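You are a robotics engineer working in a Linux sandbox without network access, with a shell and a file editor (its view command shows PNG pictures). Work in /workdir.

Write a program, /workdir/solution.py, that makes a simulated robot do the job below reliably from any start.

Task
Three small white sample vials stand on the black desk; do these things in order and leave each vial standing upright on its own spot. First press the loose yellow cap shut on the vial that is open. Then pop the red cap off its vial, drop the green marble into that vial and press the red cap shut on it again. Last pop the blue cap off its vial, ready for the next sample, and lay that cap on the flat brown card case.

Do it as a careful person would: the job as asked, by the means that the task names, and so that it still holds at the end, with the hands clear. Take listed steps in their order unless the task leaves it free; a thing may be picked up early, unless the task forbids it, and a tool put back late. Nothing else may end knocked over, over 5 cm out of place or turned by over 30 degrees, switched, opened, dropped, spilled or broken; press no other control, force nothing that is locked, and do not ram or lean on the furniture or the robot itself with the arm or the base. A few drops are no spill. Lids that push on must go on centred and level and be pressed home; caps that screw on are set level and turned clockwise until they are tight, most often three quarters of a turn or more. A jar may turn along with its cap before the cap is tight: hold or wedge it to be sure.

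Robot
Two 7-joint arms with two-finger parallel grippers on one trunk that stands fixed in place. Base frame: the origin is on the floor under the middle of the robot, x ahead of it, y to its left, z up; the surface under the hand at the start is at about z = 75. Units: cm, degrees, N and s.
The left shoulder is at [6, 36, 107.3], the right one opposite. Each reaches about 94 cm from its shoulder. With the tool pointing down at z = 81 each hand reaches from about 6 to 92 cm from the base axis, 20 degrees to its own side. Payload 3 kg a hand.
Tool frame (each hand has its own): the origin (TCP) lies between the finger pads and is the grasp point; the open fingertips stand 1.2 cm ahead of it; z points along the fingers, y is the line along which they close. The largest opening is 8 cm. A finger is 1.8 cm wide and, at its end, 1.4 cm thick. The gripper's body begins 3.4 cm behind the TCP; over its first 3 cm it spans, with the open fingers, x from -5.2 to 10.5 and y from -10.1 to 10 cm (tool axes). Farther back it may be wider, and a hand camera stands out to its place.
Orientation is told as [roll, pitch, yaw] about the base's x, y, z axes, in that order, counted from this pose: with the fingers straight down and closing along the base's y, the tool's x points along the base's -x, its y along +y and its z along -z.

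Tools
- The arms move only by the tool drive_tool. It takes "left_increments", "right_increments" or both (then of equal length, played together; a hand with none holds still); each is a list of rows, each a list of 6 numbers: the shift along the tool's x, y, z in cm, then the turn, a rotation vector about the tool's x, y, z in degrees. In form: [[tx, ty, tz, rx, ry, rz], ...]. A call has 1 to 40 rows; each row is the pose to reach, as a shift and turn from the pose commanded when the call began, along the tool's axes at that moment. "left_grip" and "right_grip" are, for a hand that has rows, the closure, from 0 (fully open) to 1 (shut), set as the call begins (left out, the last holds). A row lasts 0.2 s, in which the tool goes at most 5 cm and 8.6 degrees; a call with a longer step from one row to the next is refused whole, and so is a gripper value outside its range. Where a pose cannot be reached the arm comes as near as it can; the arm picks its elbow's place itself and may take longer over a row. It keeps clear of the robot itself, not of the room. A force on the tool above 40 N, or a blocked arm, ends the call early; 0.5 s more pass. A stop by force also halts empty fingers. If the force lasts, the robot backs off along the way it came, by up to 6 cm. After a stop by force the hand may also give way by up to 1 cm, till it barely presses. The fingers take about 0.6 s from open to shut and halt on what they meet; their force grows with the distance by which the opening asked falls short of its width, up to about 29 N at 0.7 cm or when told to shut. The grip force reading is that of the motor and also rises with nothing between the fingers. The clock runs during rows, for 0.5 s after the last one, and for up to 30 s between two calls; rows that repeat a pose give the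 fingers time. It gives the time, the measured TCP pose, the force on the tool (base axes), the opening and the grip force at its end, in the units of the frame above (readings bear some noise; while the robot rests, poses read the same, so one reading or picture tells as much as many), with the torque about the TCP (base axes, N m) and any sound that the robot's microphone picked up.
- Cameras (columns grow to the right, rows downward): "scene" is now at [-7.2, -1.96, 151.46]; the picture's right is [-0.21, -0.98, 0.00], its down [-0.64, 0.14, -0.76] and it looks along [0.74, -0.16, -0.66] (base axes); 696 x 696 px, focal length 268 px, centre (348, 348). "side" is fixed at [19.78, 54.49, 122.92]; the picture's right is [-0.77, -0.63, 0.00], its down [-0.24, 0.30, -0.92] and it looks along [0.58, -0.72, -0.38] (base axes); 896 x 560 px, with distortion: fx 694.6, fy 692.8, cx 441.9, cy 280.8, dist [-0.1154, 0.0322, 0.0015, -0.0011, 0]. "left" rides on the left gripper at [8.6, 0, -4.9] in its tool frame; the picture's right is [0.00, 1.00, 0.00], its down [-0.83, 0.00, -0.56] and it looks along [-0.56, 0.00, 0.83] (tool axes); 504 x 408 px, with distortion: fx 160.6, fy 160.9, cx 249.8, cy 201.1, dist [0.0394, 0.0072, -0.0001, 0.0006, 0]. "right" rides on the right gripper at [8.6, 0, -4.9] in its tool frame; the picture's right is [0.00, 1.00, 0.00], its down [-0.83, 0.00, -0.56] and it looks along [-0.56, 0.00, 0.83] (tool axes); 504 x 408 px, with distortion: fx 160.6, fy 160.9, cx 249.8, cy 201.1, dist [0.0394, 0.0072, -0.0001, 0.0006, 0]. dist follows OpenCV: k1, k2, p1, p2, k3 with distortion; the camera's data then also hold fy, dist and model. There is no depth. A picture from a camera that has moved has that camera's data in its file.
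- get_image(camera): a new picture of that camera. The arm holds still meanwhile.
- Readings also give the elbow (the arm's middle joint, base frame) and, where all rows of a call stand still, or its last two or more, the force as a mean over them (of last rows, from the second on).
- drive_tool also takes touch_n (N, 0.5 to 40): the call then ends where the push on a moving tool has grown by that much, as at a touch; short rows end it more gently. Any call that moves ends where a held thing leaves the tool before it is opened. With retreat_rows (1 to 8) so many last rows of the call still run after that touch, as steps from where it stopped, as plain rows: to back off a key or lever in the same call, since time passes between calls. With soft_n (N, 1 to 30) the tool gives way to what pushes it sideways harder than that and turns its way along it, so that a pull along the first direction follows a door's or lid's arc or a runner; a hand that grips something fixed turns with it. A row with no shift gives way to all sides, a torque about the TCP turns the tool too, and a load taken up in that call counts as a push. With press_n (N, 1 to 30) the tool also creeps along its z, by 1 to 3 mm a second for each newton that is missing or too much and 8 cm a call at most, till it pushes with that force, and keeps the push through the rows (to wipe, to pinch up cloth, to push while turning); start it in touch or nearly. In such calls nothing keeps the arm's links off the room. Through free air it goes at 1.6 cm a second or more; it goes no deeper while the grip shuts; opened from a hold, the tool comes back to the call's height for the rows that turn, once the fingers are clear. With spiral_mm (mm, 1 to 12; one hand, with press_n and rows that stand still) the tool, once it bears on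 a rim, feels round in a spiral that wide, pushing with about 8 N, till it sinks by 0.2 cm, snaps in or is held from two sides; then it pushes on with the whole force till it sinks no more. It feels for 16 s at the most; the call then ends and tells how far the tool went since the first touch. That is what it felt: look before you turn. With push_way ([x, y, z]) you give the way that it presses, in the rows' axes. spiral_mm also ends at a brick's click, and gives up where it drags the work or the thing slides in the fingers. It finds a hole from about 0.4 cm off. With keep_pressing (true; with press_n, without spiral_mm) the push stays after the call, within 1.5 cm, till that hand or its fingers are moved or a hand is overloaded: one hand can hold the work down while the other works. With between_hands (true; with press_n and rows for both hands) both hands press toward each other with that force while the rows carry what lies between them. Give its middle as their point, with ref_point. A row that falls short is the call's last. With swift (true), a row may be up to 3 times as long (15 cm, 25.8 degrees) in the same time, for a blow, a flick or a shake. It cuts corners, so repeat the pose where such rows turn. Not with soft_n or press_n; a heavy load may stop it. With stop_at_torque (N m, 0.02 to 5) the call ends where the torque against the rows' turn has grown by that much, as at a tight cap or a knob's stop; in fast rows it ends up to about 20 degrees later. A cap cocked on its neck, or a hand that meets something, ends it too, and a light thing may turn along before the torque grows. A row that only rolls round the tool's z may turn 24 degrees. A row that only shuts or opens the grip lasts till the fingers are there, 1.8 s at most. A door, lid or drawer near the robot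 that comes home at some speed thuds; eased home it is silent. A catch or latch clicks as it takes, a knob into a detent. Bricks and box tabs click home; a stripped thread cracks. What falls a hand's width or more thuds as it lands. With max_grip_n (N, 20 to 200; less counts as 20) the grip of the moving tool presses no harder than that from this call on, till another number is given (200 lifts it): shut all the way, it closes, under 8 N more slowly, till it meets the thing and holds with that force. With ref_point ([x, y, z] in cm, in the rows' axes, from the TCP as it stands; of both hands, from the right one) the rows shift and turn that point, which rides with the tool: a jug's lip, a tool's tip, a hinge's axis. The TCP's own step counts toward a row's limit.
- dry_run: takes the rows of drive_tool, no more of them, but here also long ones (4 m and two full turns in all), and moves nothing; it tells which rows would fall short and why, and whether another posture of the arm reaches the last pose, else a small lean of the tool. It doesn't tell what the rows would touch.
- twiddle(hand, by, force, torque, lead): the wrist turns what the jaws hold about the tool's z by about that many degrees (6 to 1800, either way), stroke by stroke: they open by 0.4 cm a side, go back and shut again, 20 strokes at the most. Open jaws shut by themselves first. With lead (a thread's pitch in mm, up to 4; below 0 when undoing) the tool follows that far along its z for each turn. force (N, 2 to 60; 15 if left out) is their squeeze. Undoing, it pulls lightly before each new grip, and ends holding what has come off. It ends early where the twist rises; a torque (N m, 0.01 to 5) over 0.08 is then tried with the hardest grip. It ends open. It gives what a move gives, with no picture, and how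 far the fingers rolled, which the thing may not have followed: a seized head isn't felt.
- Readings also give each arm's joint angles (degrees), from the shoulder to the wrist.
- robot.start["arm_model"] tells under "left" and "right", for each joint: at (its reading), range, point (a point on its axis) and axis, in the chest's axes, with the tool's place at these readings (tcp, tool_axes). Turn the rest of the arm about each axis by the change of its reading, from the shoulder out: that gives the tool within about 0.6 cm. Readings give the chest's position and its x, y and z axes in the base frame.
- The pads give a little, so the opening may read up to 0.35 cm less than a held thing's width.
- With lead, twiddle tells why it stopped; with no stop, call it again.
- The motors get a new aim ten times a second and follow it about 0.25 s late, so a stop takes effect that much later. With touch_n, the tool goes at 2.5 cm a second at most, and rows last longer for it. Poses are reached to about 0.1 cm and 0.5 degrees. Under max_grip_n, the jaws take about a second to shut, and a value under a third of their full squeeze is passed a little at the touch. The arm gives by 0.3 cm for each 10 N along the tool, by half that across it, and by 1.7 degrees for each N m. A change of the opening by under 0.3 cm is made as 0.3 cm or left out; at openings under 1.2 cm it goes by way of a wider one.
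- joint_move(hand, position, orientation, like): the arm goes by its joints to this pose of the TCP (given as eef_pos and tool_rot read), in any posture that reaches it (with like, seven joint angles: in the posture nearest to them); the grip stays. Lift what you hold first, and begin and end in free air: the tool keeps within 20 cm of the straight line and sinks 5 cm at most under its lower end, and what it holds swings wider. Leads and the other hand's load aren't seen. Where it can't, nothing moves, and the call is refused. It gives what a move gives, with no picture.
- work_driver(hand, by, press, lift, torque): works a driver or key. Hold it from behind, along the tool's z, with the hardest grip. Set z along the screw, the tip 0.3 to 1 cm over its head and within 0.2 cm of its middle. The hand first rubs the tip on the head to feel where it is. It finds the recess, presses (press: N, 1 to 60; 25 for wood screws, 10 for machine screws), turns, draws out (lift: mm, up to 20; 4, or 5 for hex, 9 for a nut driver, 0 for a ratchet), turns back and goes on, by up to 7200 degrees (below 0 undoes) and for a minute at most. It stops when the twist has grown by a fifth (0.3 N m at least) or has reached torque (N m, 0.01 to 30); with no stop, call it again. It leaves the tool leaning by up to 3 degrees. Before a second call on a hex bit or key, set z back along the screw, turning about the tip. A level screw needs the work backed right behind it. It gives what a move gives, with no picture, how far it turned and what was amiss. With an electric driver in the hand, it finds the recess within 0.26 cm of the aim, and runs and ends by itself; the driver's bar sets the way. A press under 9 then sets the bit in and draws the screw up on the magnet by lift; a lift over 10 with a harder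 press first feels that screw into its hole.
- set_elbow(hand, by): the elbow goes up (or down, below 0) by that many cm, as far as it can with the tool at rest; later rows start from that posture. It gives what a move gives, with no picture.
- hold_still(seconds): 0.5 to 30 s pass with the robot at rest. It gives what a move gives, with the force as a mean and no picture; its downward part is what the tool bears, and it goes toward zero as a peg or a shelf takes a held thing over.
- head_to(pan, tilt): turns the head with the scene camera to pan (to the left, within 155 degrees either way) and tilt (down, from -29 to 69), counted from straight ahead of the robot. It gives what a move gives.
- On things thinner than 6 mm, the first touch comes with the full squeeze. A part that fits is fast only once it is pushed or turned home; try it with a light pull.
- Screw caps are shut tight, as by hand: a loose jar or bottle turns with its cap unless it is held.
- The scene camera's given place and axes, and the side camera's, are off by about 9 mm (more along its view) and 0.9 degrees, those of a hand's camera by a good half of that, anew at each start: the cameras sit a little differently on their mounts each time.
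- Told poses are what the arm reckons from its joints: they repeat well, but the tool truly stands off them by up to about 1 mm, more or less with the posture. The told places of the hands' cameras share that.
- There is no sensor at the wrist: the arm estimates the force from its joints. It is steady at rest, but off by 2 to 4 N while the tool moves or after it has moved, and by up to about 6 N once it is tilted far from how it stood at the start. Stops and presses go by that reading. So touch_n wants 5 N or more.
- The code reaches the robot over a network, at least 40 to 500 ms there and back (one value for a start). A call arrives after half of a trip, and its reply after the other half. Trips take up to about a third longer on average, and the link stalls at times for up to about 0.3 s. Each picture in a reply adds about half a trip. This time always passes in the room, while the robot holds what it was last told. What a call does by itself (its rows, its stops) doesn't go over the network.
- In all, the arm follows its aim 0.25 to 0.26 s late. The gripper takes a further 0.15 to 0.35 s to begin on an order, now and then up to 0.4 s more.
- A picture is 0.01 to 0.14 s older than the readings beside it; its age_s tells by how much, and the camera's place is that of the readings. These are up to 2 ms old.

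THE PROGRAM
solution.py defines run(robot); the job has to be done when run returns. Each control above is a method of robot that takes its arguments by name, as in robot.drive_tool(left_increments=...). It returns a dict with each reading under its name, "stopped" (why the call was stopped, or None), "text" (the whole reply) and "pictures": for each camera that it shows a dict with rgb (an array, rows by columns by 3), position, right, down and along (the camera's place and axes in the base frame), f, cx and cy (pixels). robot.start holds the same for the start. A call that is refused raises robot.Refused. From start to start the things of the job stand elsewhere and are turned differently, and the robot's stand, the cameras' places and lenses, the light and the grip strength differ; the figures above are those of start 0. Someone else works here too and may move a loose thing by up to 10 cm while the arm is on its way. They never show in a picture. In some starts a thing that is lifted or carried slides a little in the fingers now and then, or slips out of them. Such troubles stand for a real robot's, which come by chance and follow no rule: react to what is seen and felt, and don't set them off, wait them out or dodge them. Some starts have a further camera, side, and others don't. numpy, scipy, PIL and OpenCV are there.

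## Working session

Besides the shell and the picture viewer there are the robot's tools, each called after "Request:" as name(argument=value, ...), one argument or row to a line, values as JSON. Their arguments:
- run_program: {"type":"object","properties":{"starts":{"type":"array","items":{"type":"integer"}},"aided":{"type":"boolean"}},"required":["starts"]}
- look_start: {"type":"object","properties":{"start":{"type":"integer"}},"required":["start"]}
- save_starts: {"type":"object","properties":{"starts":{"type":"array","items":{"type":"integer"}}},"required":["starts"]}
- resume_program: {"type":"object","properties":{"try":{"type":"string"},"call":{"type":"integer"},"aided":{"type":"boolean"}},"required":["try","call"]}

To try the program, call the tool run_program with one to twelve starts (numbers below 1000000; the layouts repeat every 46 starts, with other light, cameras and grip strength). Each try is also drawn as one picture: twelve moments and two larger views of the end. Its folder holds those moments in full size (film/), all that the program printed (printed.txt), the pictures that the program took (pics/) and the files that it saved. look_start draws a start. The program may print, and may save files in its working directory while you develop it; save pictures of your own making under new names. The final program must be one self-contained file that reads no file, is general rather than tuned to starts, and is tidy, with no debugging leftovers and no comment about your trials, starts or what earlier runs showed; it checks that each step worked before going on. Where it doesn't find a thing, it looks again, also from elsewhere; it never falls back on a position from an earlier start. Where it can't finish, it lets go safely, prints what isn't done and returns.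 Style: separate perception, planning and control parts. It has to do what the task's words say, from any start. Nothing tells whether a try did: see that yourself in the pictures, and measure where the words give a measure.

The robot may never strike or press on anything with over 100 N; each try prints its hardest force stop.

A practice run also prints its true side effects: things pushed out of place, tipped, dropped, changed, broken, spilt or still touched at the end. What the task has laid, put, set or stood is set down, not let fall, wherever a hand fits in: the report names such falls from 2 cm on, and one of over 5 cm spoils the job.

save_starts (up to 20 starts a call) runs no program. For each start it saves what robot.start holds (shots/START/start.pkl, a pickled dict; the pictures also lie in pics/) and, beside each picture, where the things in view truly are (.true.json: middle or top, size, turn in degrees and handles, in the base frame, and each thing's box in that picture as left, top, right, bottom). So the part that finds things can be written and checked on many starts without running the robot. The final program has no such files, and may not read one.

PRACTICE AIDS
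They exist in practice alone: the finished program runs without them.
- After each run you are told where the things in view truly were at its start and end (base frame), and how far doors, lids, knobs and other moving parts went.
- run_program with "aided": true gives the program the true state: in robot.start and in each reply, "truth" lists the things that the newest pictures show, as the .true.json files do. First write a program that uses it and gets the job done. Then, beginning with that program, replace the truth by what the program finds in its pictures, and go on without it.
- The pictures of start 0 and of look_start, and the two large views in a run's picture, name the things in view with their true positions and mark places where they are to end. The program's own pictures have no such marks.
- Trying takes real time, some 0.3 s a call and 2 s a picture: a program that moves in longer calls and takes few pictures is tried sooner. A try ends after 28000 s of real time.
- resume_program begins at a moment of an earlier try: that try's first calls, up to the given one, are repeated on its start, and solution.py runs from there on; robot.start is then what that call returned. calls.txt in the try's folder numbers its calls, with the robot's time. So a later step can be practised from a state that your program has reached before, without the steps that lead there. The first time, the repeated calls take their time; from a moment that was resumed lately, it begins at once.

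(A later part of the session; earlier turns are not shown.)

```bash
cd /workdir && cat src/p4_control.py src/p2_scene.py
```

```text
# ======================================================================================
# Control
# ======================================================================================

class Driver:
    """Moves the arms, and keeps the latest readings and the pose that each hand was last told."""

    HOP = np.array([25.0, 25.0, 30.0, 30.0, 45.0, 45.0, 60.0])   # the most that each joint turns in one call
    MOST_ROWS = 40
    GUARD = 12.0        # a push of so many N ends a careful move
    MOST_FORCE = 31.0   # a cap is not pressed or pulled on from here

    def __init__(self, robot, arms):
        self.robot, self.arms, self.readings = robot, arms, robot.start
        self.postures, self.aims, self.sounds = {}, {}, []
        self.note(robot.start, {hand: self.pose(hand) for hand in HANDS})

    def note(self, readings, aims):
        self.readings = readings
        self.sounds += [line for line in readings["text"].splitlines() if line.startswith("heard")]
        self.postures.update({hand: np.array(readings[f"{hand}_joint angles"]) for hand in HANDS})
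        self.aims.update({hand: self.pose(hand) for hand in aims} if readings["stopped"] else aims)
        if readings["stopped"]:
            raise Setback(f"a move was cut short ({readings['stopped']})")

    def pose(self, hand):
        rotation = Rotation.from_euler("xyz", self.readings[f"{hand}_tool_rot"], degrees=True).as_matrix()
        return Pose(np.array(self.readings[f"{hand}_eef_pos"]), rotation @ TOOL_DOWN)

    def lag(self, hand):
        """The way from where the hand is to where it was told to be."""
        return self.aims[hand].position - self.pose(hand).position

    def width(self, hand):
        return self.readings[f"{hand}_width"]

    def lifting_force(self, hand):
        return self.readings[f"{hand}_ft_force"][2]

    def heard(self, sound):
        return any(sound in line for line in self.sounds)

    def order(self, control, aims, **arguments):
        try:
            readings = control(**arguments)
        except self.robot.Refused as refusal:
            raise Setback(f"a move was refused ({refusal})") from refusal
        self.note(readings, aims)

    def photograph(self, hand):
        return self.robot.get_image(camera=hand)["pictures"][hand]

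    def drive(self, paths, **options):
        """Take one or both hands through their lists of closely spaced poses."""
        for hand, path in paths.items():
            start = self.aims[hand]
            options[f"{hand}_increments"] = [
                np.append((pose.position - start.position) @ start.rotation, spin_between(start, pose)).tolist()
                for pose in path]
        self.order(self.robot.drive_tool, {hand: path[-1] for hand, path in paths.items()}, **options)

    def grip(self, hand, opening):
        if abs(opening - self.width(hand)) > 0.25:
            self.drive({hand: [self.aims[hand]] * 2}, **{f"{hand}_grip": 1 - opening / FULL_OPENING})

    def move(self, hand, *corners, step=1.5, **options):
        """Go in straight lines through the poses."""
        ends = zip([self.aims[hand], *corners], corners)
        path = [pose for start, end in ends for pose in between(start, end, step, 4.0)]
        for first in range(0, len(path), self.MOST_ROWS):
            self.drive({hand: path[first:first + self.MOST_ROWS]}, **options)

    def ease(self, hand, goal, may_touch=False):
        """Go straight to a pose, slowly and ready to stop at a touch."""
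        try:
            if np.linalg.norm(goal.position - self.aims[hand].position) > 0.05:
                self.move(hand, goal, step=0.45, touch_n=self.GUARD)
        except Setback:
            if not may_touch:
                raise
        if np.linalg.norm(self.lag(hand)) > 0.4 + 0.4 * may_touch or "leant on" in self.readings["text"]:
            raise Setback(f"the {hand} arm is hindered")

    def travel(self, goal, postures):
        """Go through free air to a stance, in hops short enough to stay on the planned way."""
        hand, hops = goal.hand, []
        for start, end in zip([self.postures[hand]] + postures, postures):
            count = int(np.ceil((np.abs(end - start) / self.HOP).max() - 0.05))
            hops += list(np.linspace(start, end, count + 1)[1:])
        stops = [(self.arms[hand].pose(joints), joints) for joints in hops[:-1]] + [(goal.pose, goal.joints)]
        for pose, joints in stops:
            self.hop(Stance(hand, pose, joints))

    def hop(self, stance):
        angles = Rotation.from_matrix(stance.pose.rotation @ TOOL_DOWN).as_euler("xyz", degrees=True)
        self.order(self.robot.joint_move, {stance.hand: stance.pose}, hand=stance.hand,
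                   position=stance.pose.position.tolist(), orientation=angles.tolist(), like=stance.joints.tolist())

    def glide(self, stances):
        """Go slowly through closely spaced stances, putting the elbow right whenever it has wandered."""
        hand = stances[0].hand
        for indices in np.array_split(np.arange(len(stances)), len(stances) // 16 + 1):
            self.drive({hand: [stances[index].pose for index in indices]})
            if np.abs(self.postures[hand] - stances[indices[-1]].joints).max() > 8:
                self.hop(stances[indices[-1]])

    def touch_down(self, hand):
        """Lower the hand until something stops it, and let it rest there; tells how far it sank."""
        start = self.aims[hand]
        for depth in np.arange(0.35, 2.5, 0.35):
            self.move(hand, shifted(start, -depth * UP))
            if self.lag(hand)[2] < -0.2:
                sunk = start.position[2] - self.pose(hand).position[2]
                self.move(hand, shifted(start, (0.08 - sunk) * UP))
                return sunk
        raise Setback(f"there is nothing under the {hand} hand")

    def strain(self, steps, sound, play):
        """Shift hands up or down step by step, each on its line, until the sound is heard; then let the force off.

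        It ends unheard at the greatest force, or when a hand has gone further than the play. Tells if it was heard.
        """
        starts = {hand: self.aims[hand] for hand in steps}
        idle = {hand: self.lifting_force(hand) for hand in steps}
        for _ in range(24):
            gone = {hand: self.pose(hand).position - starts[hand].position for hand in steps}
            if self.heard(sound) or any(abs(self.lifting_force(hand) - idle[hand]) > self.MOST_FORCE
                                        or abs(gone[hand][2]) > play for hand in steps):
                break
            self.drive({hand: [shifted(self.aims[hand], step * UP - 0.6 * gone[hand] * LEVEL)]
                        for hand, step in steps.items()})
        self.drive({hand: [shifted(start, (self.pose(hand).position - start.position) * UP)] * 2
                    for hand, start in starts.items()})
        return self.heard(sound)

    def press_until_snap(self, hand):
        return self.strain({hand: -0.2}, "snap", play=1.2)

    def pull_until_pop(self, holder, puller):
        """Draw the cap up while the holder keeps the vial down on the desk."""
        self.sounds.clear()
        return self.strain({holder: -0.16, puller: 0.16}, "pop", play=1.0)


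# ---- what is known ----

Load = namedtuple("Load", "name centre lean")   # a held thing: centre in the tool frame, lean that makes it level


class Places(dict):
    """The centre of each thing that is known to rest somewhere."""

    def __missing__(self, name):
        raise Setback(f"the place of the {name} is not known")


class Scene:
    """What is known of the desk and the things on it."""

    TALL_RADIUS = 1.0
    UNMAPPED_HEIGHT = 22.0    # the hands stay this far over the desk until they have seen what stands on it

    def __init__(self):
        self.desk = DESK_HEIGHT
        self.places = Places()
        self.yaws = {}                  # how the card case is turned, and the axis of a cap that stands on its edge
        self.tops = {}                  # which way the top of a cap faces that is not the right way up
        self.tracks = {}                # the sightings of each thing since it last moved
        self.last_places = {}           # where each thing was when it was lost from view
        self.loads = dict.fromkeys(HANDS)
        self.shut = {"red", "blue"}     # the colours of the caps that sit on their vials
        self.homes = {}                 # the places before any thing was handled
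        self.tall = np.zeros((0, 3))    # points of tall things nearby
        self.furniture = []             # boxes round large things

    @property
    def floor(self):
        return self.desk + (0.0 if self.homes else self.UNMAPPED_HEIGHT)

    @property
    def leeway(self):
        """How far off its known place a thing may seem to be that has not moved."""
        return 0.9 if self.homes else 3.0

    def ground(self):
        """Where things are and were, so where the desk is free of furniture."""
        return np.array([*self.homes.values(), *self.places.values()] or [[WORKING_REACH, 0.0, self.desk]])

    def surface(self):
        """The part of the floor plan where there is known to be desk."""
        return ConvexHull(np.vstack([self.ground(), self.tall])[:, :2])

    def middle(self):
        return np.append((self.ground().min(axis=0) + self.ground().max(axis=0))[:2] / 2, self.desk)

    def open_vials(self):
        return [f"{colour} vial" for colour in COLOURS if colour not in self.shut]

    def rise(self, name):
        """The height of a thing's centre over what it rests on."""
        return shape_of(name).radius if name in self.yaws else shape_of(name).height / 2

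    def may_be_on_edge(self, cap):
        """Whether a cap has left its place and has not been seen lying flat since."""
        return cap in self.last_places and (cap not in self.places or cap in self.yaws)

    def carries_vial(self, hand):
        return bool(self.loads[hand]) and self.loads[hand].name.endswith("vial")

    def upside_down(self, cap):
        return self.tops.get(cap, UP)[2] < 0

    def top(self, name):
        return self.places[name] + UP * shape_of(name).height / 2

    def forget(self, name):
        if name in self.places:
            self.last_places[name] = self.places[name]
        for record in (self.places, self.yaws, self.tracks):
            record.pop(name, None)

    def expect(self, name, centre):
        self.forget(name)
        self.places[name] = centre

    def seat_cap(self, colour):
        self.shut.add(colour)
        self.expect(f"{colour} cap", self.top(f"{colour} vial") + UP * SHAPES["cap"].height / 2)

    def over_vial(self, point, vial):
        return vial in self.places and np.linalg.norm((point - self.places[vial]) * LEVEL) < SHAPES["vial"].radius

    def over_card(self, point, inset=0.0):
        return "card" in self.places and all(
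            np.abs((point - self.places["card"]) @ turn([0, 0, self.yaws["card"]]))[:2] < CARD_SIZE[:2] / 2 - inset)

    def bearers(self, foot):
        """The things that a foot point lies on."""
        vials = [f"{colour} vial" for colour in COLOURS]
        return [vial for vial in vials if self.over_vial(foot, vial)] + ["card"] * self.over_card(foot)

    def in_vial(self, name, vial):
        return name in self.places and self.over_vial(self.places[name], vial)

    def on_card(self, name):
        return (name in self.places and name not in self.yaws
                and self.over_card(self.places[name], shape_of(name).radius / 2))
```

```bash
cd /workdir && cat src/p5_task.py
```

```text
# ======================================================================================
# The job
# ======================================================================================

Step = namedtuple("Step", "words needs done action")


class Job:
    """The steps of the job, each checked and, after a setback, tried afresh."""

    ATTEMPTS = 9
    HIGH_LOOKS = [(110, 0, 33), (180, -15, 33), (260, 0, 33), (0, 30, 37)]    # swing, lean and height of each
    TALL_LOOKS = [(0, 15, 42), (90, 15, 42)]
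    CLOSE_LOOKS = [(0, 30, 19), (180, 15, 19)]

    def __init__(self, robot):
        self.arms = {hand: Arm(robot.start, hand) for hand in HANDS}
        self.driver = Driver(robot, self.arms)
        self.eyes, self.first_pictures = Eyes(), robot.start["pictures"]
        self.scene, self.loads = self.eyes.scene, self.eyes.scene.loads
        self.planner = Planner(self.arms, self.scene, self.driver.postures)
        self.ways_out = {}     # for each hand in a tight place, in the order they went in, the poses to leave by
        self.laid = None       # the thing that was last set down on the card case
        self.fetched = None    # the grip by which a vial was taken from its spot, and that spot
        self.doubtful = set()  # the caps that may have turned over, which their looks do not tell
        self.inspected = False

    # ---- getting about ----

    def go(self, stance):
        hand = stance.hand
        self.back_out(hand)
        stances = self.loads[hand] and self.planner.ferry(self.driver.aims[hand], stance, self.driver.width(hand))
        if stances:
            self.driver.glide(stances)
        elif self.scene.carries_vial(hand):
            raise Setback(f"no way to carry the {self.loads[hand].name} upright")
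        else:
            self.driver.travel(stance, self.planner.route(stance, self.driver.width(hand)))

    def parked(self, hand):
        return np.linalg.norm(self.planner.parking(hand).pose.position - self.driver.aims[hand].position) < 2

    def park(self, hand):
        if not self.parked(hand) and not self.scene.carries_vial(hand):
            self.go(self.planner.parking(hand))

    def back_out(self, hand):
        """Leave a tight place the way the hand came."""
        if hand in self.ways_out:
            self.driver.move(hand, *reversed(self.ways_out.pop(hand)))

    # ---- looking ----

    def look(self, hand):
        """Update the scene from the hand's camera; tells what was seen."""
        picture = self.driver.photograph(hand)
        return self.eyes.digest(hand, self.driver.pose(hand), picture)

    def look_from(self, hand, target, view):
        """Look at a point of the desk from a view, if the hand can get there; tells what was seen."""
        try:
            self.park(other(hand))
            self.go(self.planner.viewpoint(hand, np.append(target[:2], self.scene.desk), *view))
        except Setback as setback:
            print(f"A view is left out: {setback}.")
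            return set()
        return self.look(hand)

    def overlook(self):
        """Look over the desk from high up, with both hands and from all round."""
        for hand, view in itertools.product(HANDS, self.HIGH_LOOKS):
            self.driver.grip(hand, FULL_OPENING)
            self.look_from(hand, self.scene.middle(), view)
        self.eyes.map_card()

    def survey(self):
        """Find the things, gauge the cameras and map what stands in the arms' way."""
        self.eyes.glance(self.first_pictures)
        self.overlook()
        self.eyes.map_monitor()
        self.eyes.map_tall_things()
        for view in self.TALL_LOOKS * bool(len(self.scene.tall)):
            target = self.scene.tall.mean(axis=0)
            self.look_from(self.planner.nearer_hand(target), target, view)
        self.eyes.map_tall_things()
        self.scene.homes = dict(self.scene.places)

    def find(self, name):
        """Make sure of a thing's place, looking from close by and then from all round if it has gone."""
        for hand, view in itertools.product(sorted(HANDS, key=self.parked), self.CLOSE_LOOKS):
            if name not in self.scene.places and name != "card":
                self.look_from(hand, self.scene.last_places.get(name, self.scene.middle()), view)
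        if name not in self.scene.places:
            self.eyes.album.clear()
            self.overlook()
        if name not in self.scene.places:
            raise Setback(f"the {name} is nowhere to be seen")

    def drift(self, hand, name, planned):
        """Look at a thing and tell how far it is from where it was planned for, which must be little."""
        if name not in self.look(hand):
            self.scene.forget(name)
            raise Setback(f"the {name} is not where it was")
        shift = self.scene.places[name] - planned
        if np.linalg.norm(shift) > 0.8:
            raise Setback(f"the {name} has moved")
        return shift

    # ---- handling ----

    def approach(self, grip, name, standoffs):
        """Bring the open fingers round a thing by way of the standoffs, looking at it before each stage."""
        hand, planned = grip.hand, self.scene.places[name]
        self.driver.grip(hand, opening_for(name))
        self.go(self.planner.nearby(grip, standoffs[0]))
        for standoff in standoffs[1:] + [0.0, 0.0]:
            self.ways_out.setdefault(hand, []).append(self.driver.aims[hand])
            self.driver.ease(hand, shifted(grip.pose, self.drift(hand, name, planned) + standoff))

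    def holds(self, hand, name):
        return abs(self.driver.width(hand) + 0.15 - 2 * shape_of(name).radius) < 0.2

    def clasp(self, hand, name):
        self.driver.grip(hand, 0.0)
        if not self.holds(hand, name):
            self.scene.forget(name)
            raise Setback(f"the fingers have no good hold of the {name}")

    def take_up(self, hand, name, pose):
        """Note that the thing that was gripped at this pose now rides with the hand."""
        centre = (self.scene.places[name] - pose.position) @ pose.rotation
        self.loads[hand] = Load(name, centre * [1, 0, 1], level_lean(lean_of(pose.rotation), self.scene.yaws.get(name)))
        self.scene.forget(name)
        self.ways_out[hand] = [shifted(pose, LIFT * UP)]

    def load_place(self, hand):
        return self.driver.aims[hand].position + self.driver.aims[hand].rotation @ self.loads[hand].centre

    def let_go(self, hand):
        """Open the fingers and leave; tells what the hand's camera sees then."""
        name = self.loads[hand].name
        self.scene.last_places[name] = self.load_place(hand)
        self.driver.grip(hand, opening_for(name))
        self.loads[hand] = None
        self.back_out(hand)
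        return self.look(hand)

    def pick(self, name, goals, tilt_cost=about_level):
        """Lift a thing with the hand that suits it and the goals; tells which hand."""
        grip, axis = self.planner.pick(name, goals, tilt_cost), self.scene.yaws.get(name)
        self.park(other(grip.hand))
        self.approach(grip, name, list(np.outer(DESCENT[:-1], UP)))
        if not same_axis(axis, self.scene.yaws.get(name)):
            raise Setback(f"the {name} does not lie as it seemed to")
        self.clasp(grip.hand, name)
        self.take_up(grip.hand, name, self.driver.pose(grip.hand))
        self.back_out(grip.hand)
        return grip.hand

    def carry(self, hand, target, plan, gap):
        """Bring the load down to a gap over the goal that plan chooses on the target thing, or till it touches."""
        planned = self.scene.places.get(target)
        stance, goal = plan()
        rotation = stance.pose.rotation
        above, peek = delivery_detours(rotation)
        self.go(self.planner.nearby(stance, peek))
        if target:
            goal = goal + self.drift(hand, target, planned)
        down = resting_pose(self.loads[hand], goal, rotation)
        self.ways_out[hand] = [shifted(down, peek), shifted(down, above)]
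        self.driver.move(hand, shifted(down, above), step=0.8)
        self.driver.sounds.clear()
        self.driver.ease(hand, shifted(down, 0.8 * UP))
        self.look(hand)
        self.driver.ease(hand, shifted(resting_pose(self.loads[hand], goal, rotation), gap * UP), may_touch=True)
        if not self.holds(hand, self.loads[hand].name):
            raise Setback(f"the {self.loads[hand].name} has slipped")

    def carry_to_vial(self, name, vial, gap):
        """Pick up a thing and hold it at a gap over the mouth of a vial; tells with which hand."""
        tilt_cost = about_level if name == "marble" else exactly_level
        hand = self.pick(name, [self.scene.top(vial)], tilt_cost)
        self.carry(hand, vial, lambda: self.planner.put(
            hand, self.loads[hand], self.scene.top(vial)[None], np.zeros(1), tilt_cost), gap)
        return hand

    def set_down(self, hand, on_card=False, tilt_cost=about_level):
        """Lay the load on the card case, or on a free spot of the desk near where it came from."""
        origin = self.scene.last_places[self.loads[hand].name]
        spots = self.planner.card_spots() if on_card else self.planner.free_spots(origin, [hand])
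        self.carry(hand, "card" if on_card else None,
                   lambda: self.planner.put(hand, self.loads[hand], *spots, tilt_cost), 0.05)
        if self.driver.touch_down(hand) > 0.7 * CARD_SIZE[2] and on_card:
            self.scene.forget("card")
        self.laid = self.loads[hand].name if on_card else None
        self.let_go(hand)

    def tip(self, cap, tilt_cost):
        """Give a cap a quarter turn: lay it flat, or stand it on its edge. Tells which way its underside now faces."""
        hand = self.pick(cap, self.planner.free_spots(self.scene.places[cap], [])[0][:3], tilt_cost)
        underside = -UP @ self.driver.aims[hand].rotation
        self.set_down(hand, tilt_cost=tilt_cost)
        self.scene.tops.pop(cap, None)
        return self.driver.aims[hand].rotation @ underside

    def set_right(self, cap):
        """See to it that a cap lies flat, with its top up as far as that is known."""
        if self.scene.upside_down(cap) and cap not in self.scene.yaws:
            self.scene.tops[cap] = self.tip(cap, on_edge) * LEVEL
        if cap in self.scene.yaws:
            self.tip(cap, about_level)

    def hold_out(self, colour, grip, hold, pull):
        """Take a vial from its spot and bring its cap between the fingers of the other hand."""
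        vial, cap = f"{colour} vial", f"{colour} cap"
        self.park(pull.hand)
        self.approach(grip, cap, list(np.outer(DESCENT[:-1], UP)))
        self.clasp(hold.hand, vial)
        self.fetched = grip, self.scene.places[vial] - UP * self.scene.rise(vial)
        seat = self.scene.places[cap] - self.scene.places[vial]
        self.take_up(hold.hand, vial, self.driver.pose(hold.hand))
        self.scene.forget(cap)
        self.go(self.planner.nearby(hold, -BACK_OFF * ahead_of(hold.pose.rotation)))
        self.driver.grip(pull.hand, opening_for(cap))
        self.go(self.planner.nearby(pull, HOVER * UP))
        for stance in (pull, hold):
            self.ways_out[stance.hand] = [self.driver.aims[stance.hand]]
            self.driver.ease(stance.hand, stance.pose)
        self.scene.expect(cap, self.load_place(hold.hand) + seat)

    def stand_back(self, hand):
        """Stand the vial that the hand has fetched on its own spot again, turned as it was."""
        vial = self.loads[hand].name
        colour = vial.split()[0]
        self.scene.forget(f"{colour} cap" if colour in self.scene.shut else vial)
        self.carry(hand, None, lambda: self.fetched, 0.05)
        self.driver.touch_down(hand)
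        self.scene.expect(vial, self.fetched[1] + UP * self.scene.rise(vial))
        if colour in self.scene.shut:
            self.scene.seat_cap(colour)
        self.let_go(hand)

    # ---- the steps ----

    def close_vial(self, colour):
        cap = f"{colour} cap"
        self.set_right(cap)
        hand = self.carry_to_vial(cap, f"{colour} vial", 0.4)
        if not self.driver.press_until_snap(hand):
            if cap in self.doubtful:
                self.scene.tops[cap] = -UP
            self.doubtful.add(cap)
            raise Setback(f"the {cap} did not snap shut")
        self.scene.seat_cap(colour)
        self.let_go(hand)

    def open_vial(self, colour, onto_card=False):
        vial, cap = f"{colour} vial", f"{colour} cap"
        hold, pull, fetch = self.planner.pop(colour)
        if fetch:
            self.hold_out(colour, fetch, hold, pull)
        else:
            retreat = -BACK_OFF * ahead_of(hold.pose.rotation)
            self.park(hold.hand)
            self.approach(pull, cap, list(np.outer(DESCENT[:-1], UP)))
            self.approach(hold, cap, [retreat + HOVER * UP, retreat])
            self.clasp(hold.hand, vial)
        self.clasp(pull.hand, cap)
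        gripped = self.driver.pose(pull.hand)
        if not self.driver.pull_until_pop(hold.hand, pull.hand):
            raise Setback(f"the {cap} did not come off")
        self.scene.shut.remove(colour)
        self.take_up(pull.hand, cap, gripped)
        if fetch:
            self.driver.move(pull.hand, shifted(gripped, PARTING * UP))
            self.stand_back(hold.hand)
        else:
            self.driver.grip(hold.hand, opening_for(vial))
            self.back_out(hold.hand)
        self.park(hold.hand)
        self.back_out(pull.hand)
        self.set_down(pull.hand, onto_card and self.reaches_card(pull.hand))

    def reaches_card(self, hand):
        """Whether the hand can lay its cap well inside the edges of the card case."""
        try:
            spot = self.planner.put(hand, self.loads[hand], *self.planner.card_spots(), about_level)[1]
        except Setback:
            return False
        return self.scene.over_card(spot, SHAPES["cap"].radius + 0.3)

    def drop_marble(self):
        self.let_go(self.carry_to_vial("marble", "red vial", 0.1))

    def lay_on_card(self, name):
        self.set_right(name)
        spots, penalties = self.planner.card_spots()
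        nearest = [spots[self.planner.distance(hand, spots).argmin()] for hand in HANDS]
        self.set_down(self.pick(name, [spots[penalties.argmin()]] + nearest), on_card=True)

    def inspect(self):
        """See that each vial's cap or mouth shows where the top of that vial was at first."""
        unseen = {f"{colour} cap" if colour in self.scene.shut else f"{colour} vial" for colour in COLOURS}
        for hand, view in itertools.product(sorted(HANDS, key=self.parked), self.HIGH_LOOKS[::-1]):
            if unseen:
                unseen -= self.look_from(hand, self.scene.middle(), view)
        if unseen:
            raise Setback(f"not seen at the height of a standing vial: {', '.join(sorted(unseen))}")
        for vial in (f"{colour} vial" for colour in COLOURS):
            shift = np.linalg.norm(self.scene.places[vial] - self.scene.homes.get(vial, self.scene.places[vial]))
            if shift > shape_of(vial).radius:
                print(f"The {vial} stands {shift:.1f} cm from where it was at first.")
        self.inspected = True

    def steps(self):
        scene = self.scene
        return [
            Step("find the things on the desk", [], lambda: bool(scene.homes), self.survey),
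            Step("press the yellow cap shut", ["yellow cap", "yellow vial"],
                 lambda: "yellow" in scene.shut, lambda: self.close_vial("yellow")),
            Step("pop the red cap off", ["marble", "red cap"],
                 lambda: "red" not in scene.shut, lambda: self.open_vial("red")),
            Step("drop the marble into the red cap's vial", ["red vial", "red cap", "marble"],
                 lambda: scene.in_vial("marble", "red vial"), self.drop_marble),
            Step("press the red cap shut", ["red cap", "red vial"],
                 lambda: "red" in scene.shut, lambda: self.close_vial("red")),
            Step("pop the blue cap off", ["blue cap"],
                 lambda: "blue" not in scene.shut, lambda: self.open_vial("blue", onto_card=True)),
            Step("lay the blue cap on the card case", ["card", "blue cap"],
                 lambda: self.laid == "blue cap" and scene.on_card("blue cap"), lambda: self.lay_on_card("blue cap")),
            Step("see that the vials stand upright", [], lambda: self.inspected, self.inspect),
            Step("take the hands clear", [], lambda: all(map(self.parked, HANDS)), self.park_both),
        ]

    def park_both(self):
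        for hand in HANDS:
            self.park(hand)

    # ---- setbacks ----

    def recover(self):
        """After a setback: let go of what is not carried, leave the tight places and put down what is."""
        for hand in reversed(list(self.ways_out)):
            self.free_fingers(hand)
            self.back_out(hand)
        for hand in sorted(HANDS, key=self.scene.carries_vial, reverse=True):
            self.free_fingers(hand)
            if self.loads[hand]:
                self.park(other(hand))
                (self.stand_back if self.scene.carries_vial(hand) else self.set_down)(hand)
            elif not self.parked(hand):
                self.look(hand)

    def free_fingers(self, hand):
        if self.loads[hand] and self.driver.width(hand) < 0.5:
            name = self.loads[hand].name
            self.scene.last_places[name] = self.load_place(hand)
            self.scene.tops.pop(name, None)
            self.doubtful.add(name)
            self.loads[hand] = None
        if not self.loads[hand] and self.driver.width(hand) < 3.4:
            self.driver.grip(hand, opening_for("vial"))

    @staticmethod
    def attempt(action):
        """Run an action; a setback is reported, not raised."""
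        try:
            action()
            return True
        except Setback as setback:
            print(f"Setback: {setback}.")
            return False

    def perform(self, step):
        if self.ways_out or any(self.loads.values()):
            self.recover()
        for name in step.needs:
            self.find(name)
        if not step.done():
            step.action()

    def achieve(self, step):
        for _ in range(self.ATTEMPTS):
            if not step.done() and not self.attempt(lambda: self.perform(step)):
                self.planner.shunned += self.driver.aims.values()
                any(self.attempt(self.recover) for _ in range(3))
        return step.done()

    def run(self):
        steps = self.steps()
        for index, step in enumerate(steps):
            if not self.achieve(step):
                self.attempt(self.park_both)
                print("Not done: " + "; ".join(left.words for left in steps[index:-1] or [step]) + ".")
                return
        print("The job is done.")


def run(robot):
    Job(robot).run()
```

```bash
cd /workdir && cat src/trace.py src/faults.py && ls runs/024_start35 runs/024_start39 | head -40
```

```text
# DEV trace
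import pickle as _pickle, inspect as _inspect, time as _time
class _Spy:
    def __init__(s, r):
        s.r = r; s.start = r.start; s.Refused = r.Refused; s.f = open('trace.txt', 'w'); s.n = 0; s.looks = 0; s.truth = None; s.true = {}; s.errs = {}
        if type(r).__name__ != 'Mock': _pickle.dump(dict(r.start), open('start.pkl', 'wb'))
    def __getattr__(s, name):
        def call(**k):
            s.n += 1
            where = '/'.join(f.function for f in _inspect.stack()[1:11][::-1] if f.function not in ('<lambda>', 'attempt', 'achieve', 'run', 'drive', '<genexpr>', '<listcomp>', 'perform', 'hop', 'carry_to_vial', 'order', 'photograph'))
            try: r = getattr(s.r, name)(**k)
            except s.Refused as e: print(s.n, where, 'REFUSED', e, file=s.f, flush=True); raise
            if name == 'get_image':
                print(s.n, where, 'image', s.looks, k['camera'], file=s.f, flush=True); s.image = r; s.where = where; return r
            hs = [h for h in HANDS if h + '_increments' in k or k.get('hand') == h]
            if name == 'drive_tool' and len(hs) == 1: k['like'] = 0
            extra = [l for l in r['text'].split('\n') if l and not l.startswith(('t:', 'left_', 'right_', 'chest', 'head pan', 'stops so far')) and 'joints allow' not in l]
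            print(s.n, r['t'], where, *[(h[0], r[h + '_eef_pos'], r[h + '_ft_force'], r[h + '_width'], r[h + '_grip_force']) for h in hs],
                  *([np.round(np.array(r[hs[0] + '_joint angles']) - k['like']).astype(int)] if 'like' in k else []), *extra, file=s.f, flush=True)
            for l in extra:
                if not l.startswith('heard: pop') and not l.startswith('heard: snap'): print('call', s.n, where, l[:130])
            s.last = r
            return r
        return call
def _named(spy, job, truth):
    from scipy.optimize import linear_sum_assignment
    got = {}; sc = job.scene; ref = {**sc.last_places, **sc.places, **{l.name: job.load_place(h) for h, l in sc.loads.items() if l}}
    for kind, word in (('vial', 'sample vial'), ('cap', 'sample vial lid')):
        L = [np.array(t['centre']) for t in truth if t['name'] == word]; N = [f'{c} {kind}' for c in COLOURS]
        if L:
            C = np.array([[np.linalg.norm(ref[n] - l) ** .5 if n in ref else 3 for n in N] for l in L])
            for i, j in zip(*linear_sum_assignment(C)): got[N[j]] = L[i]
    for t in truth:
        if t['name'] in ('marble', 'card case'): got[t['name'].split()[0]] = np.array(t['centre'])
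    return got
def run(robot):
    t = _time.process_time(); spy = _Spy(robot); PLANS.clear(); job = Job(spy); look = job.look
    def spied(hand):
        sc = job.scene; load = sc.loads[hand]; before = dict(sc.places); mapped = bool(sc.homes)
        seen = look(hand); r = spy.image
        if 'rgb' in r['pictures'][hand]:
            got = _named(spy, job, r['truth']) if 'truth' in r else {}
            _pickle.dump(dict(hand=hand, pose=tuple(job.driver.pose(hand)), width=job.driver.width(hand), load=load and tuple(load), picture=r['pictures'][hand], truth=r.get('truth', []),
                              got=got, shut=set(sc.shut), mapped=mapped, where=spy.where, est=dict(sc.places), yaws=dict(sc.yaws), seen=seen, before=before), open(f'look{spy.looks:03d}.pkl', 'wb'))
            notes = [f'{n} moved to {sc.places[n].round(1)}' for n in seen if mapped and n in before and np.linalg.norm(before[n] - sc.places[n]) > 1]
            notes += [f'{n} off {(sc.places[n] - got[n]).round(1)}' for n in seen if mapped and n in got and np.linalg.norm(got[n] - sc.places[n]) > (1 if n == 'card' else .6)]
            notes += [f'{n} on edge {sc.yaws[n]}' for n in seen if n in sc.yaws and n != 'card']
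            notes += [f"lid tilt {t['tilt']}" for t in r.get('truth', []) if 'lid' in t['name'] and t['tilt'] > 60 and 'let_go' in spy.where]
            if load and np.linalg.norm(sc.loads[hand].centre - load.centre) > .25: notes.append(f'{load.name} slid {(sc.loads[hand].centre - load.centre).round(2)}')
            print('   ', *[f"{n} {sc.places[n].round(2)}" for n in sorted(seen)], *([f'load {sc.loads[hand].centre.round(2)}'] if load else []), file=spy.f, flush=True)
            if notes: print('look', spy.looks, '; '.join(notes))
        spy.looks += 1
        return seen
    job.look = spied; job.run()
    print('; '.join(PLANS)); print('calls', spy.n, 'robot time', spy.last['t'], 'cpu %.0f' % (_time.process_time() - t))
def _describe(st):
    return f"{st.hand[0]}({azimuth_of(ahead_of(st.pose.rotation)):.0f},{lean_of(st.pose.rotation):.0f})"
PLANS = []
def _wrap(name):
    f = getattr(Planner, name)
    def g(self, *a, **k):
        r = f(self, *a, **k)
        if name == 'ferry': PLANS.append('h%.0f' % (np.median([s.pose.position[2] for s in r]) - 76.5) if r else 'NOFERRY')
        else: PLANS.append(name + ' ' + ' '.join(_describe(x) for x in ([r] if isinstance(r, Stance) else r) if isinstance(x, Stance)))
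        return r
    setattr(Planner, name, g)
for _n in ('pick', 'put', 'pop', 'ferry'): _wrap(_n)


# DEV faults of my own, to exercise the recovery paths
_FAULTS = {50.49: ['press yellow'], 52.1: ['drop marble'], 58.81: ['drop red cap 2', 'belief card'], 60.77: ['belief yellow cap', 'belief marble', 'belief blue cap'],
           47.04: ['belief red vial', 'belief yellow vial'], 63.73: ['drop yellow cap'], 55.21: ['late blue cap', 'press red'], 52.9: ['drop red cap', 'drop marble'],
           61.01: ['late marble'], 65.15: ['late red cap 2'], 53.17: ['weak red'], 55.78: ['flip yellow'], 60.53: ['flip red']}
_plain_run = run
def run(robot):
    todo = set(_FAULTS.get(round(robot.start['left_eef_pos'][0], 2), [])); count = {}; print('faults', todo)
    def take(key):
        if key in todo: todo.remove(key); print('FAULT', key); return True
    def lose(job, hand):
        job.driver.grip(hand, 4.4); job.driver.grip(hand, 0.0); raise Setback('lost on purpose')
    glide, carry, approach, pop = Driver.glide, Job.carry, Job.approach, Driver.pull_until_pop
    def move_belief(job, name):
        sc = job.scene
        for d in sorted(heading(np.arange(0, 360, 30.0)) * 6, key=lambda d: -d[0] * .3 + d[1] * .7 + 9 * (name == 'card') * d[0]):
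            if all(np.linalg.norm((sc.places[name] + d - p) * LEVEL) > (7 if 'card' in (n, name) else 4) for n, p in sc.places.items() if n != name): break
        yaw = sc.yaws.get(name); sc.expect(name, sc.places[name] + d); print('   believed at', sc.places[name].round(1))
        if yaw is not None: sc.yaws[name] = yaw
        if name.split()[0] in sc.shut: sc.expect(name.split()[0] + ' vial', sc.places[name] - 2.45 * UP)
    def carry2(job, hand, target, plan, gap):
        name = job.loads[hand].name; count[name] = count.get(name, 0) + 1; key = name + (' 2' if count[name] == 2 else '' if count[name] == 1 else ' x')
        if target and take('belief ' + target): move_belief(job, target)
        if take('drop ' + key):
            def half(drv, stances): Driver.glide = glide; glide(drv, stances[:len(stances) // 2]); lose(job, hand)
            Driver.glide = half
        if take('late ' + key):
            def near(drv, stances): Driver.glide = glide; glide(drv, stances); lose(job, hand)
            Driver.glide = near
        carry(job, hand, target, plan, gap)
        if target and 'cap' in name and 'vial' in target and take('press ' + target.split()[0]):
            job.driver.move(hand, shifted(job.driver.aims[hand], 0.5 * ahead_of(job.driver.aims[hand].rotation)))
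    Job.carry = carry2
    pick, popplan = Planner.pick, Planner.pop
    class _J: pass
    def pick2(pl, name, goals, level):
        j = _J(); j.scene = pl.scene
        if take('belief ' + name): move_belief(j, name)
        return pick(pl, name, goals, level)
    def pop2(pl, colour):
        j = _J(); j.scene = pl.scene
        if take(f'belief {colour} cap'): move_belief(j, colour + ' cap')
        return popplan(pl, colour)
    def pull2(drv, holder, puller):
        if take('weak red'): drv.sounds.clear(); return drv.strain({holder: -0.02, puller: 0.005}, 'pop', play=1.0)
        return pop(drv, holder, puller)
    close = Job.close_vial
    def close2(job, colour):
        if take('flip ' + colour): job.scene.tops[colour + ' cap'] = -UP; job.doubtful.add(colour + ' cap')
        close(job, colour)
    Job.close_vial = close2
    Planner.pick, Planner.pop, Driver.pull_until_pop = pick2, pop2, pull2
    _plain_run(robot)
runs/024_start35:
calls.txt
film
film.png
look000.pkl
look001.pkl
look002.pkl
look003.pkl
look004.pkl
look005.pkl
look006.pkl
look007.pkl
look008.pkl
look009.pkl
look010.pkl
look011.pkl
look012.pkl
look013.pkl
look014.pkl
look015.pkl
look016.pkl
look017.pkl
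look018.pkl
look019.pkl
look020.pkl
look021.pkl
look022.pkl
look023.pkl
look024.pkl
look025.pkl
look026.pkl
look027.pkl
look028.pkl
look029.pkl
look030.pkl
look031.pkl
pics
printed.txt
solution.py
start.pkl
```

```bash
cd /workdir && grep -n -i -B3 -A2 "refus" runs/024_start35/trace.txt | cut -c1-260 | head -90
```

```text
151-129 214.4 open_vial/set_down/let_go/back_out/move ('r', [42.16, 31.55, 79.33], [0.4, -0.7, -1.0], 4.6, 0.1) [ 70  60   1  72 -66  57 -59]
152-130 open_vial/set_down/let_go/spied/look image 22 right
153-    blue cap [46.53 43.96 79.45] red cap [45.8  31.14 75.45] yellow cap [52.89 36.1  79.45]
154:131 drop_marble/pick/park/go/travel REFUSED it found no way there; nothing moved
155-132 recover/spied/look image 23 right
156-    blue cap [46.5  44.   79.45] red cap [45.77 31.12 75.45] yellow cap [52.92 36.12 79.45]
157:133 drop_marble/pick/park/go/travel REFUSED it found no way there; nothing moved
158-134 recover/spied/look image 24 right
159-    blue cap [46.5  44.03 79.45] red cap [45.76 31.12 75.45] yellow cap [52.94 36.13 79.45]
160:135 drop_marble/pick/park/go/travel REFUSED it found no way there; nothing moved
161-136 recover/spied/look image 25 right
162-    blue cap [46.49 44.05 79.45] red cap [45.76 31.12 75.45] yellow cap [52.95 36.14 79.45]
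163:137 drop_marble/pick/park/go/travel REFUSED it found no way there; nothing moved
164-138 recover/spied/look image 26 right
165-    blue cap [46.49 44.06 79.45] red cap [45.75 31.12 75.45] yellow cap [52.95 36.14 79.45]
166:139 drop_marble/pick/park/go/travel REFUSED it found no way there; nothing moved
167-140 recover/spied/look image 27 right
168-    red cap [45.75 31.12 75.45] yellow cap [52.95 36.14 79.45]
169:141 drop_marble/pick/park/go/travel REFUSED it found no way there; nothing moved
170-142 recover/spied/look image 28 right
171-    red cap [45.75 31.12 75.45] yellow cap [52.95 36.15 79.45]
172:143 drop_marble/pick/park/go/travel REFUSED it found no way there; nothing moved
173-144 recover/spied/look image 29 right
174-    blue cap [46.49 44.06 79.45] red cap [45.75 31.12 75.45] yellow cap [52.95 36.15 79.45]
175:145 drop_marble/pick/park/go/travel REFUSED it found no way there; nothing moved
176-146 recover/spied/look image 30 right
177-    red cap [45.75 31.12 75.45] yellow cap [52.95 36.15 79.45]
178:147 drop_marble/pick/park/go/travel REFUSED it found no way there; nothing moved
179-148 recover/spied/look image 31 right
180-    blue cap [46.49 44.07 79.45] red cap [45.75 31.12 75.45] yellow cap [52.96 36.15 79.45]
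181:149 park_both/park/go/travel REFUSED it found no way there; nothing moved
```

```bash
cd /workdir && sed -n 95,153p runs/024_start35/trace.txt | cut -c1-230; echo; sed -n 128,133p runs/024_start35/calls.txt | cut -c1-400
```

```text
78 129.7 open_vial/hold_out/approach/ease/move ('l', [46.56, 55.5, 79.66], [1.2, 1.5, 1.8], 4.6, 0.0) [-29  44   0  99   9  94   6]
79 open_vial/hold_out/approach/drift/spied/look image 17 left
    blue cap [46.5  44.15 79.45] red cap [46.07 55.15 79.45]
80 131.7 open_vial/hold_out/approach/ease/move ('l', [46.55, 55.5, 77.69], [1.1, 1.8, 0.8], 4.6, 0.1) [-29  47  -1  98   9  93   6]
81 open_vial/hold_out/approach/drift/spied/look image 18 left
    blue cap [46.51 44.16 79.45] red cap [46.08 55.16 79.45]
82 134.1 open_vial/hold_out/clasp/grip ('l', [46.55, 55.51, 77.7], [1.3, 2.0, 0.9], 2.3, 30.7) [-29  47  -1  98   9  92   6]
83 135.1 open_vial/hold_out/go/back_out/move ('l', [46.51, 55.52, 80.17], [1.2, 0.6, -1.3], 2.3, 31.2) [-29  44  -1  99   9  94   6]
84 138.0 open_vial/hold_out/go/glide ('l', [48.4, 50.49, 84.21], [0.4, 0.7, -1.2], 2.3, 31.1) [-25  39   2 102  10  97   8]
85 140.7 open_vial/hold_out/go/glide ('l', [50.79, 43.93, 85.24], [2.3, 0.5, -1.0], 2.3, 30.5) [-20  38   5 101  10  98  12]
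86 142.1 open_vial/hold_out/grip ('r', [43.65, -31.01, 109.31], [1.5, -1.5, 0.1], 4.6, 0.0) [  10  -31   -2  146   -1   65 -179]
87 144.6 open_vial/hold_out/go/travel ('r', [51.24, -8.85, 112.11], [0.1, -1.8, 1.6], 4.6, 0.0) [-1  0  1  0  0  0  0]
88 146.9 open_vial/hold_out/go/travel ('r', [37.26, 24.99, 114.43], [0.2, -2.0, 0.1], 4.6, 0.1) [ 1  0 -1  0  0  0  0]
89 148.4 open_vial/hold_out/go/travel ('r', [41.65, 35.54, 107.59], [0.1, -2.2, -0.3], 4.6, 0.1) [0 0 1 0 0 0 0]
90 150.0 open_vial/hold_out/go/travel ('r', [45.49, 41.05, 94.42], [1.8, -2.2, -0.8], 4.6, 0.1) [0 0 0 0 1 0 0]
91 153.6 open_vial/hold_out/ease/move ('r', [45.52, 41.02, 87.91], [0.5, -2.5, -0.9], 4.6, 0.0) [  55   69   27   56 -105   58  -71]
92 156.7 open_vial/hold_out/ease/move ('l', [46.5, 41.45, 85.19], [4.3, 1.8, -1.3], 2.3, 31.0) [-20  32   5 113  11  92  11]
93 158.1 open_vial/clasp/grip ('r', [45.44, 41.03, 87.91], [-0.2, 0.3, 0.6], 2.42, 31.2) [  55   68   27   56 -105   58  -70]
94 159.0 open_vial/pull2/pull_until_pop/strain ('l', [46.53, 41.38, 85.15], [2.9, -0.9, 2.7], 2.3, 30.5) ('r', [45.52, 41.0, 87.89], [-0.6, 0.7, -6.2], 2.42, 30.8)
95 159.8 open_vial/pull2/pull_until_pop/strain ('l', [46.57, 41.37, 85.13], [2.0, -2.4, 6.3], 2.3, 30.3) ('r', [45.56, 40.99, 87.88], [0.0, 1.2, -8.4], 2.42, 30.7)
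96 160.6 open_vial/pull2/pull_until_pop/strain ('l', [46.55, 41.38, 85.03], [1.4, -4.2, 11.8], 2.3, 31.2) ('r', [45.55, 41.01, 87.78], [0.5, 2.8, -11.9], 2.42, 30.8)
97 161.5 open_vial/pull2/pull_until_pop/strain ('l', [46.56, 41.33, 84.95], [0.9, -5.1, 16.2], 2.3, 31.4) ('r', [45.52, 40.96, 87.73], [1.5, 2.7, -17.6], 2.42, 30.9)
98 162.3 open_vial/pull2/pull_until_pop/strain ('l', [46.42, 41.55, 84.34], [2.0, 0.1, 0.5], 2.3, 31.1) ('r', [45.55, 40.93, 88.76], [-0.8, -4.1, -0.7], 2.42, 31.0) heard: pop
99 163.3 open_vial/pull2/pull_until_pop/strain ('l', [46.48, 41.42, 84.36], [1.6, 0.6, 0.3], 2.3, 31.3) ('r', [45.52, 40.97, 88.73], [2.1, -2.5, -0.9], 2.42, 31.2)
100 164.2 open_vial/move ('r', [45.39, 41.04, 89.41], [1.8, -2.8, 1.5], 2.42, 30.9) [  55   67   27   58 -104   58  -71]
101 165.6 open_vial/stand_back/carry2/carry/go/back_out/move ('l', [50.79, 43.94, 85.25], [1.4, -0.2, -1.7], 2.3, 31.2) [-20  38   5 101  10  98  11]
102 168.8 open_vial/stand_back/carry2/carry/go/glide ('l', [49.76, 52.48, 84.19], [1.7, -0.4, -0.2], 2.3, 31.1) [-26  42   0  96   9 100   8]
103 171.6 open_vial/stand_back/carry2/carry/go/glide ('l', [49.18, 57.7, 80.12], [-0.4, 0.5, 1.6], 2.3, 30.9) [-30  49   0  90   8  99   6]
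104 173.3 open_vial/stand_back/carry2/carry/move ('l', [46.56, 55.56, 80.22], [2.0, 0.3, 1.4], 2.3, 31.4) [-30  44   0  99   9  94   6]
105 174.7 open_vial/stand_back/carry2/carry/ease/move ('l', [46.55, 55.56, 78.5], [0.8, 1.3, 2.5], 2.3, 30.5) [-30  46   0  99   9  93   6]
106 open_vial/stand_back/carry2/carry/spied/look image 19 left
    blue cap [46.49 44.13 79.45] load [-0.29  0.    0.87]
107 176.1 open_vial/stand_back/carry2/carry/ease/move ('l', [46.56, 55.57, 77.76], [1.3, 0.8, 3.0], 2.3, 30.6) [-30  47   0  98   9  92   6]
108 177.0 open_vial/stand_back/touch_down/move ('l', [46.58, 55.57, 77.67], [0.8, 1.4, 10.4], 2.3, 30.9) [-30  47   0  98   9  92   5]
109 177.8 open_vial/stand_back/touch_down/move ('l', [46.46, 55.55, 77.67], [1.8, 0.9, 1.9], 2.3, 30.6) [-30  47   0  98   9  92   5]
110 179.3 open_vial/stand_back/let_go/grip ('l', [46.47, 55.54, 77.79], [1.6, 0.9, 0.7], 4.39, 0.1) [-29  47   0  98   9  92   5]
111 180.9 open_vial/stand_back/let_go/back_out/move ('l', [49.17, 57.77, 80.19], [-0.3, -1.1, 0.8], 4.39, 0.0) [-30  49  -1  90   8  99   6]
112 open_vial/stand_back/let_go/spied/look image 20 left
    blue cap [46.48 44.15 79.45] red vial [45.96 55.32 77.  ]
113 183.1 open_vial/park/go/travel ('l', [46.38, 56.45, 89.9], [1.2, 1.3, -0.6], 4.39, 0.1) [0 0 0 0 0 0 0]
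114 184.3 open_vial/park/go/travel ('l', [41.99, 54.14, 98.13], [2.6, 0.6, -0.8], 4.39, 0.1) [ 1  0 -1  0  0  0  0]
115 186.0 open_vial/park/go/travel ('l', [38.98, 57.78, 103.76], [0.6, 1.1, -2.1], 4.39, 0.1) [ 3  0 -3  0  0  0  0]
116 187.6 open_vial/park/go/travel ('l', [35.25, 60.23, 109.37], [1.2, -1.5, -1.0], 4.39, 0.2) [ 1  0 -1  0  0  0  0]
117 188.4 open_vial/back_out/move ('r', [45.41, 41.0, 90.43], [0.6, -3.9, -0.1], 2.42, 31.0) [  55   66   27   58 -104   58  -72]
118 199.4 open_vial/set_down/carry2/carry/go/glide ('r', [43.77, 36.28, 84.48], [0.3, -3.5, -0.1], 2.42, 30.5) [ 53  65  30  66 -98  67 -64]
119 200.8 open_vial/set_down/carry2/carry/go/glide ('r', [43.76, 36.21, 84.48], [-0.4, -2.6, 1.0], 2.42, 30.4) [ 0  0 -1  0  1  0  0]
120 203.8 open_vial/set_down/carry2/carry/go/glide ('r', [42.13, 31.63, 79.3], [0.6, -2.6, 0.8], 2.42, 30.5) [ 61  62  14  71 -77  63 -58]
121 205.1 open_vial/set_down/carry2/carry/go/glide ('r', [42.15, 31.62, 79.39], [-0.4, -2.0, -2.1], 2.42, 30.6) [0 0 0 0 0 0 0]
122 206.7 open_vial/set_down/carry2/carry/move ('r', [45.64, 31.16, 79.32], [-1.9, -1.4, -1.2], 2.42, 30.8) [ 67  62   1  69 -66  55 -62]
123 208.2 open_vial/set_down/carry2/carry/ease/move ('r', [45.62, 31.15, 77.64], [-2.9, -3.2, -0.3], 2.42, 31.2) [ 67  64   0  67 -66  55 -61]
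124 open_vial/set_down/carry2/carry/spied/look image 21 right
    yellow cap [52.9  36.05 79.45] load [-0.61 -0.11  0.85]
125 209.6 open_vial/set_down/carry2/carry/ease/move ('r', [45.69, 31.05, 76.78], [0.6, -1.9, 0.6], 2.42, 30.7) [ 67  66   0  67 -67  55 -61]
126 210.4 open_vial/set_down/touch_down/move ('r', [45.66, 31.09, 76.66], [1.0, -3.3, 3.0], 2.42, 30.8) [ 67  66   0  66 -67  55 -61]
127 211.3 open_vial/set_down/touch_down/move ('r', [45.66, 31.07, 76.77], [0.5, -2.9, -0.1], 2.42, 31.6) [ 67  66   0  67 -67  55 -61]
128 212.7 open_vial/set_down/let_go/grip ('r', [45.67, 31.07, 76.78], [0.5, -2.9, 0.0], 4.6, 0.0) [ 67  66   0  67 -67  55 -61]
129 214.4 open_vial/set_down/let_go/back_out/move ('r', [42.16, 31.55, 79.33], [0.4, -0.7, -1.0], 4.6, 0.1) [ 70  60   1  72 -66  57 -59]
130 open_vial/set_down/let_go/spied/look image 22 right
    blue cap [46.53 43.96 79.45] red cap [45.8  31.14 75.45] yellow cap [52.89 36.1  79.45]

128 212.7 s drive_tool
129 214.4 s drive_tool
130 214.6 s get_image
131 219.6 s get_image
132 224.6 s get_image
133 229.4 s get_image
```

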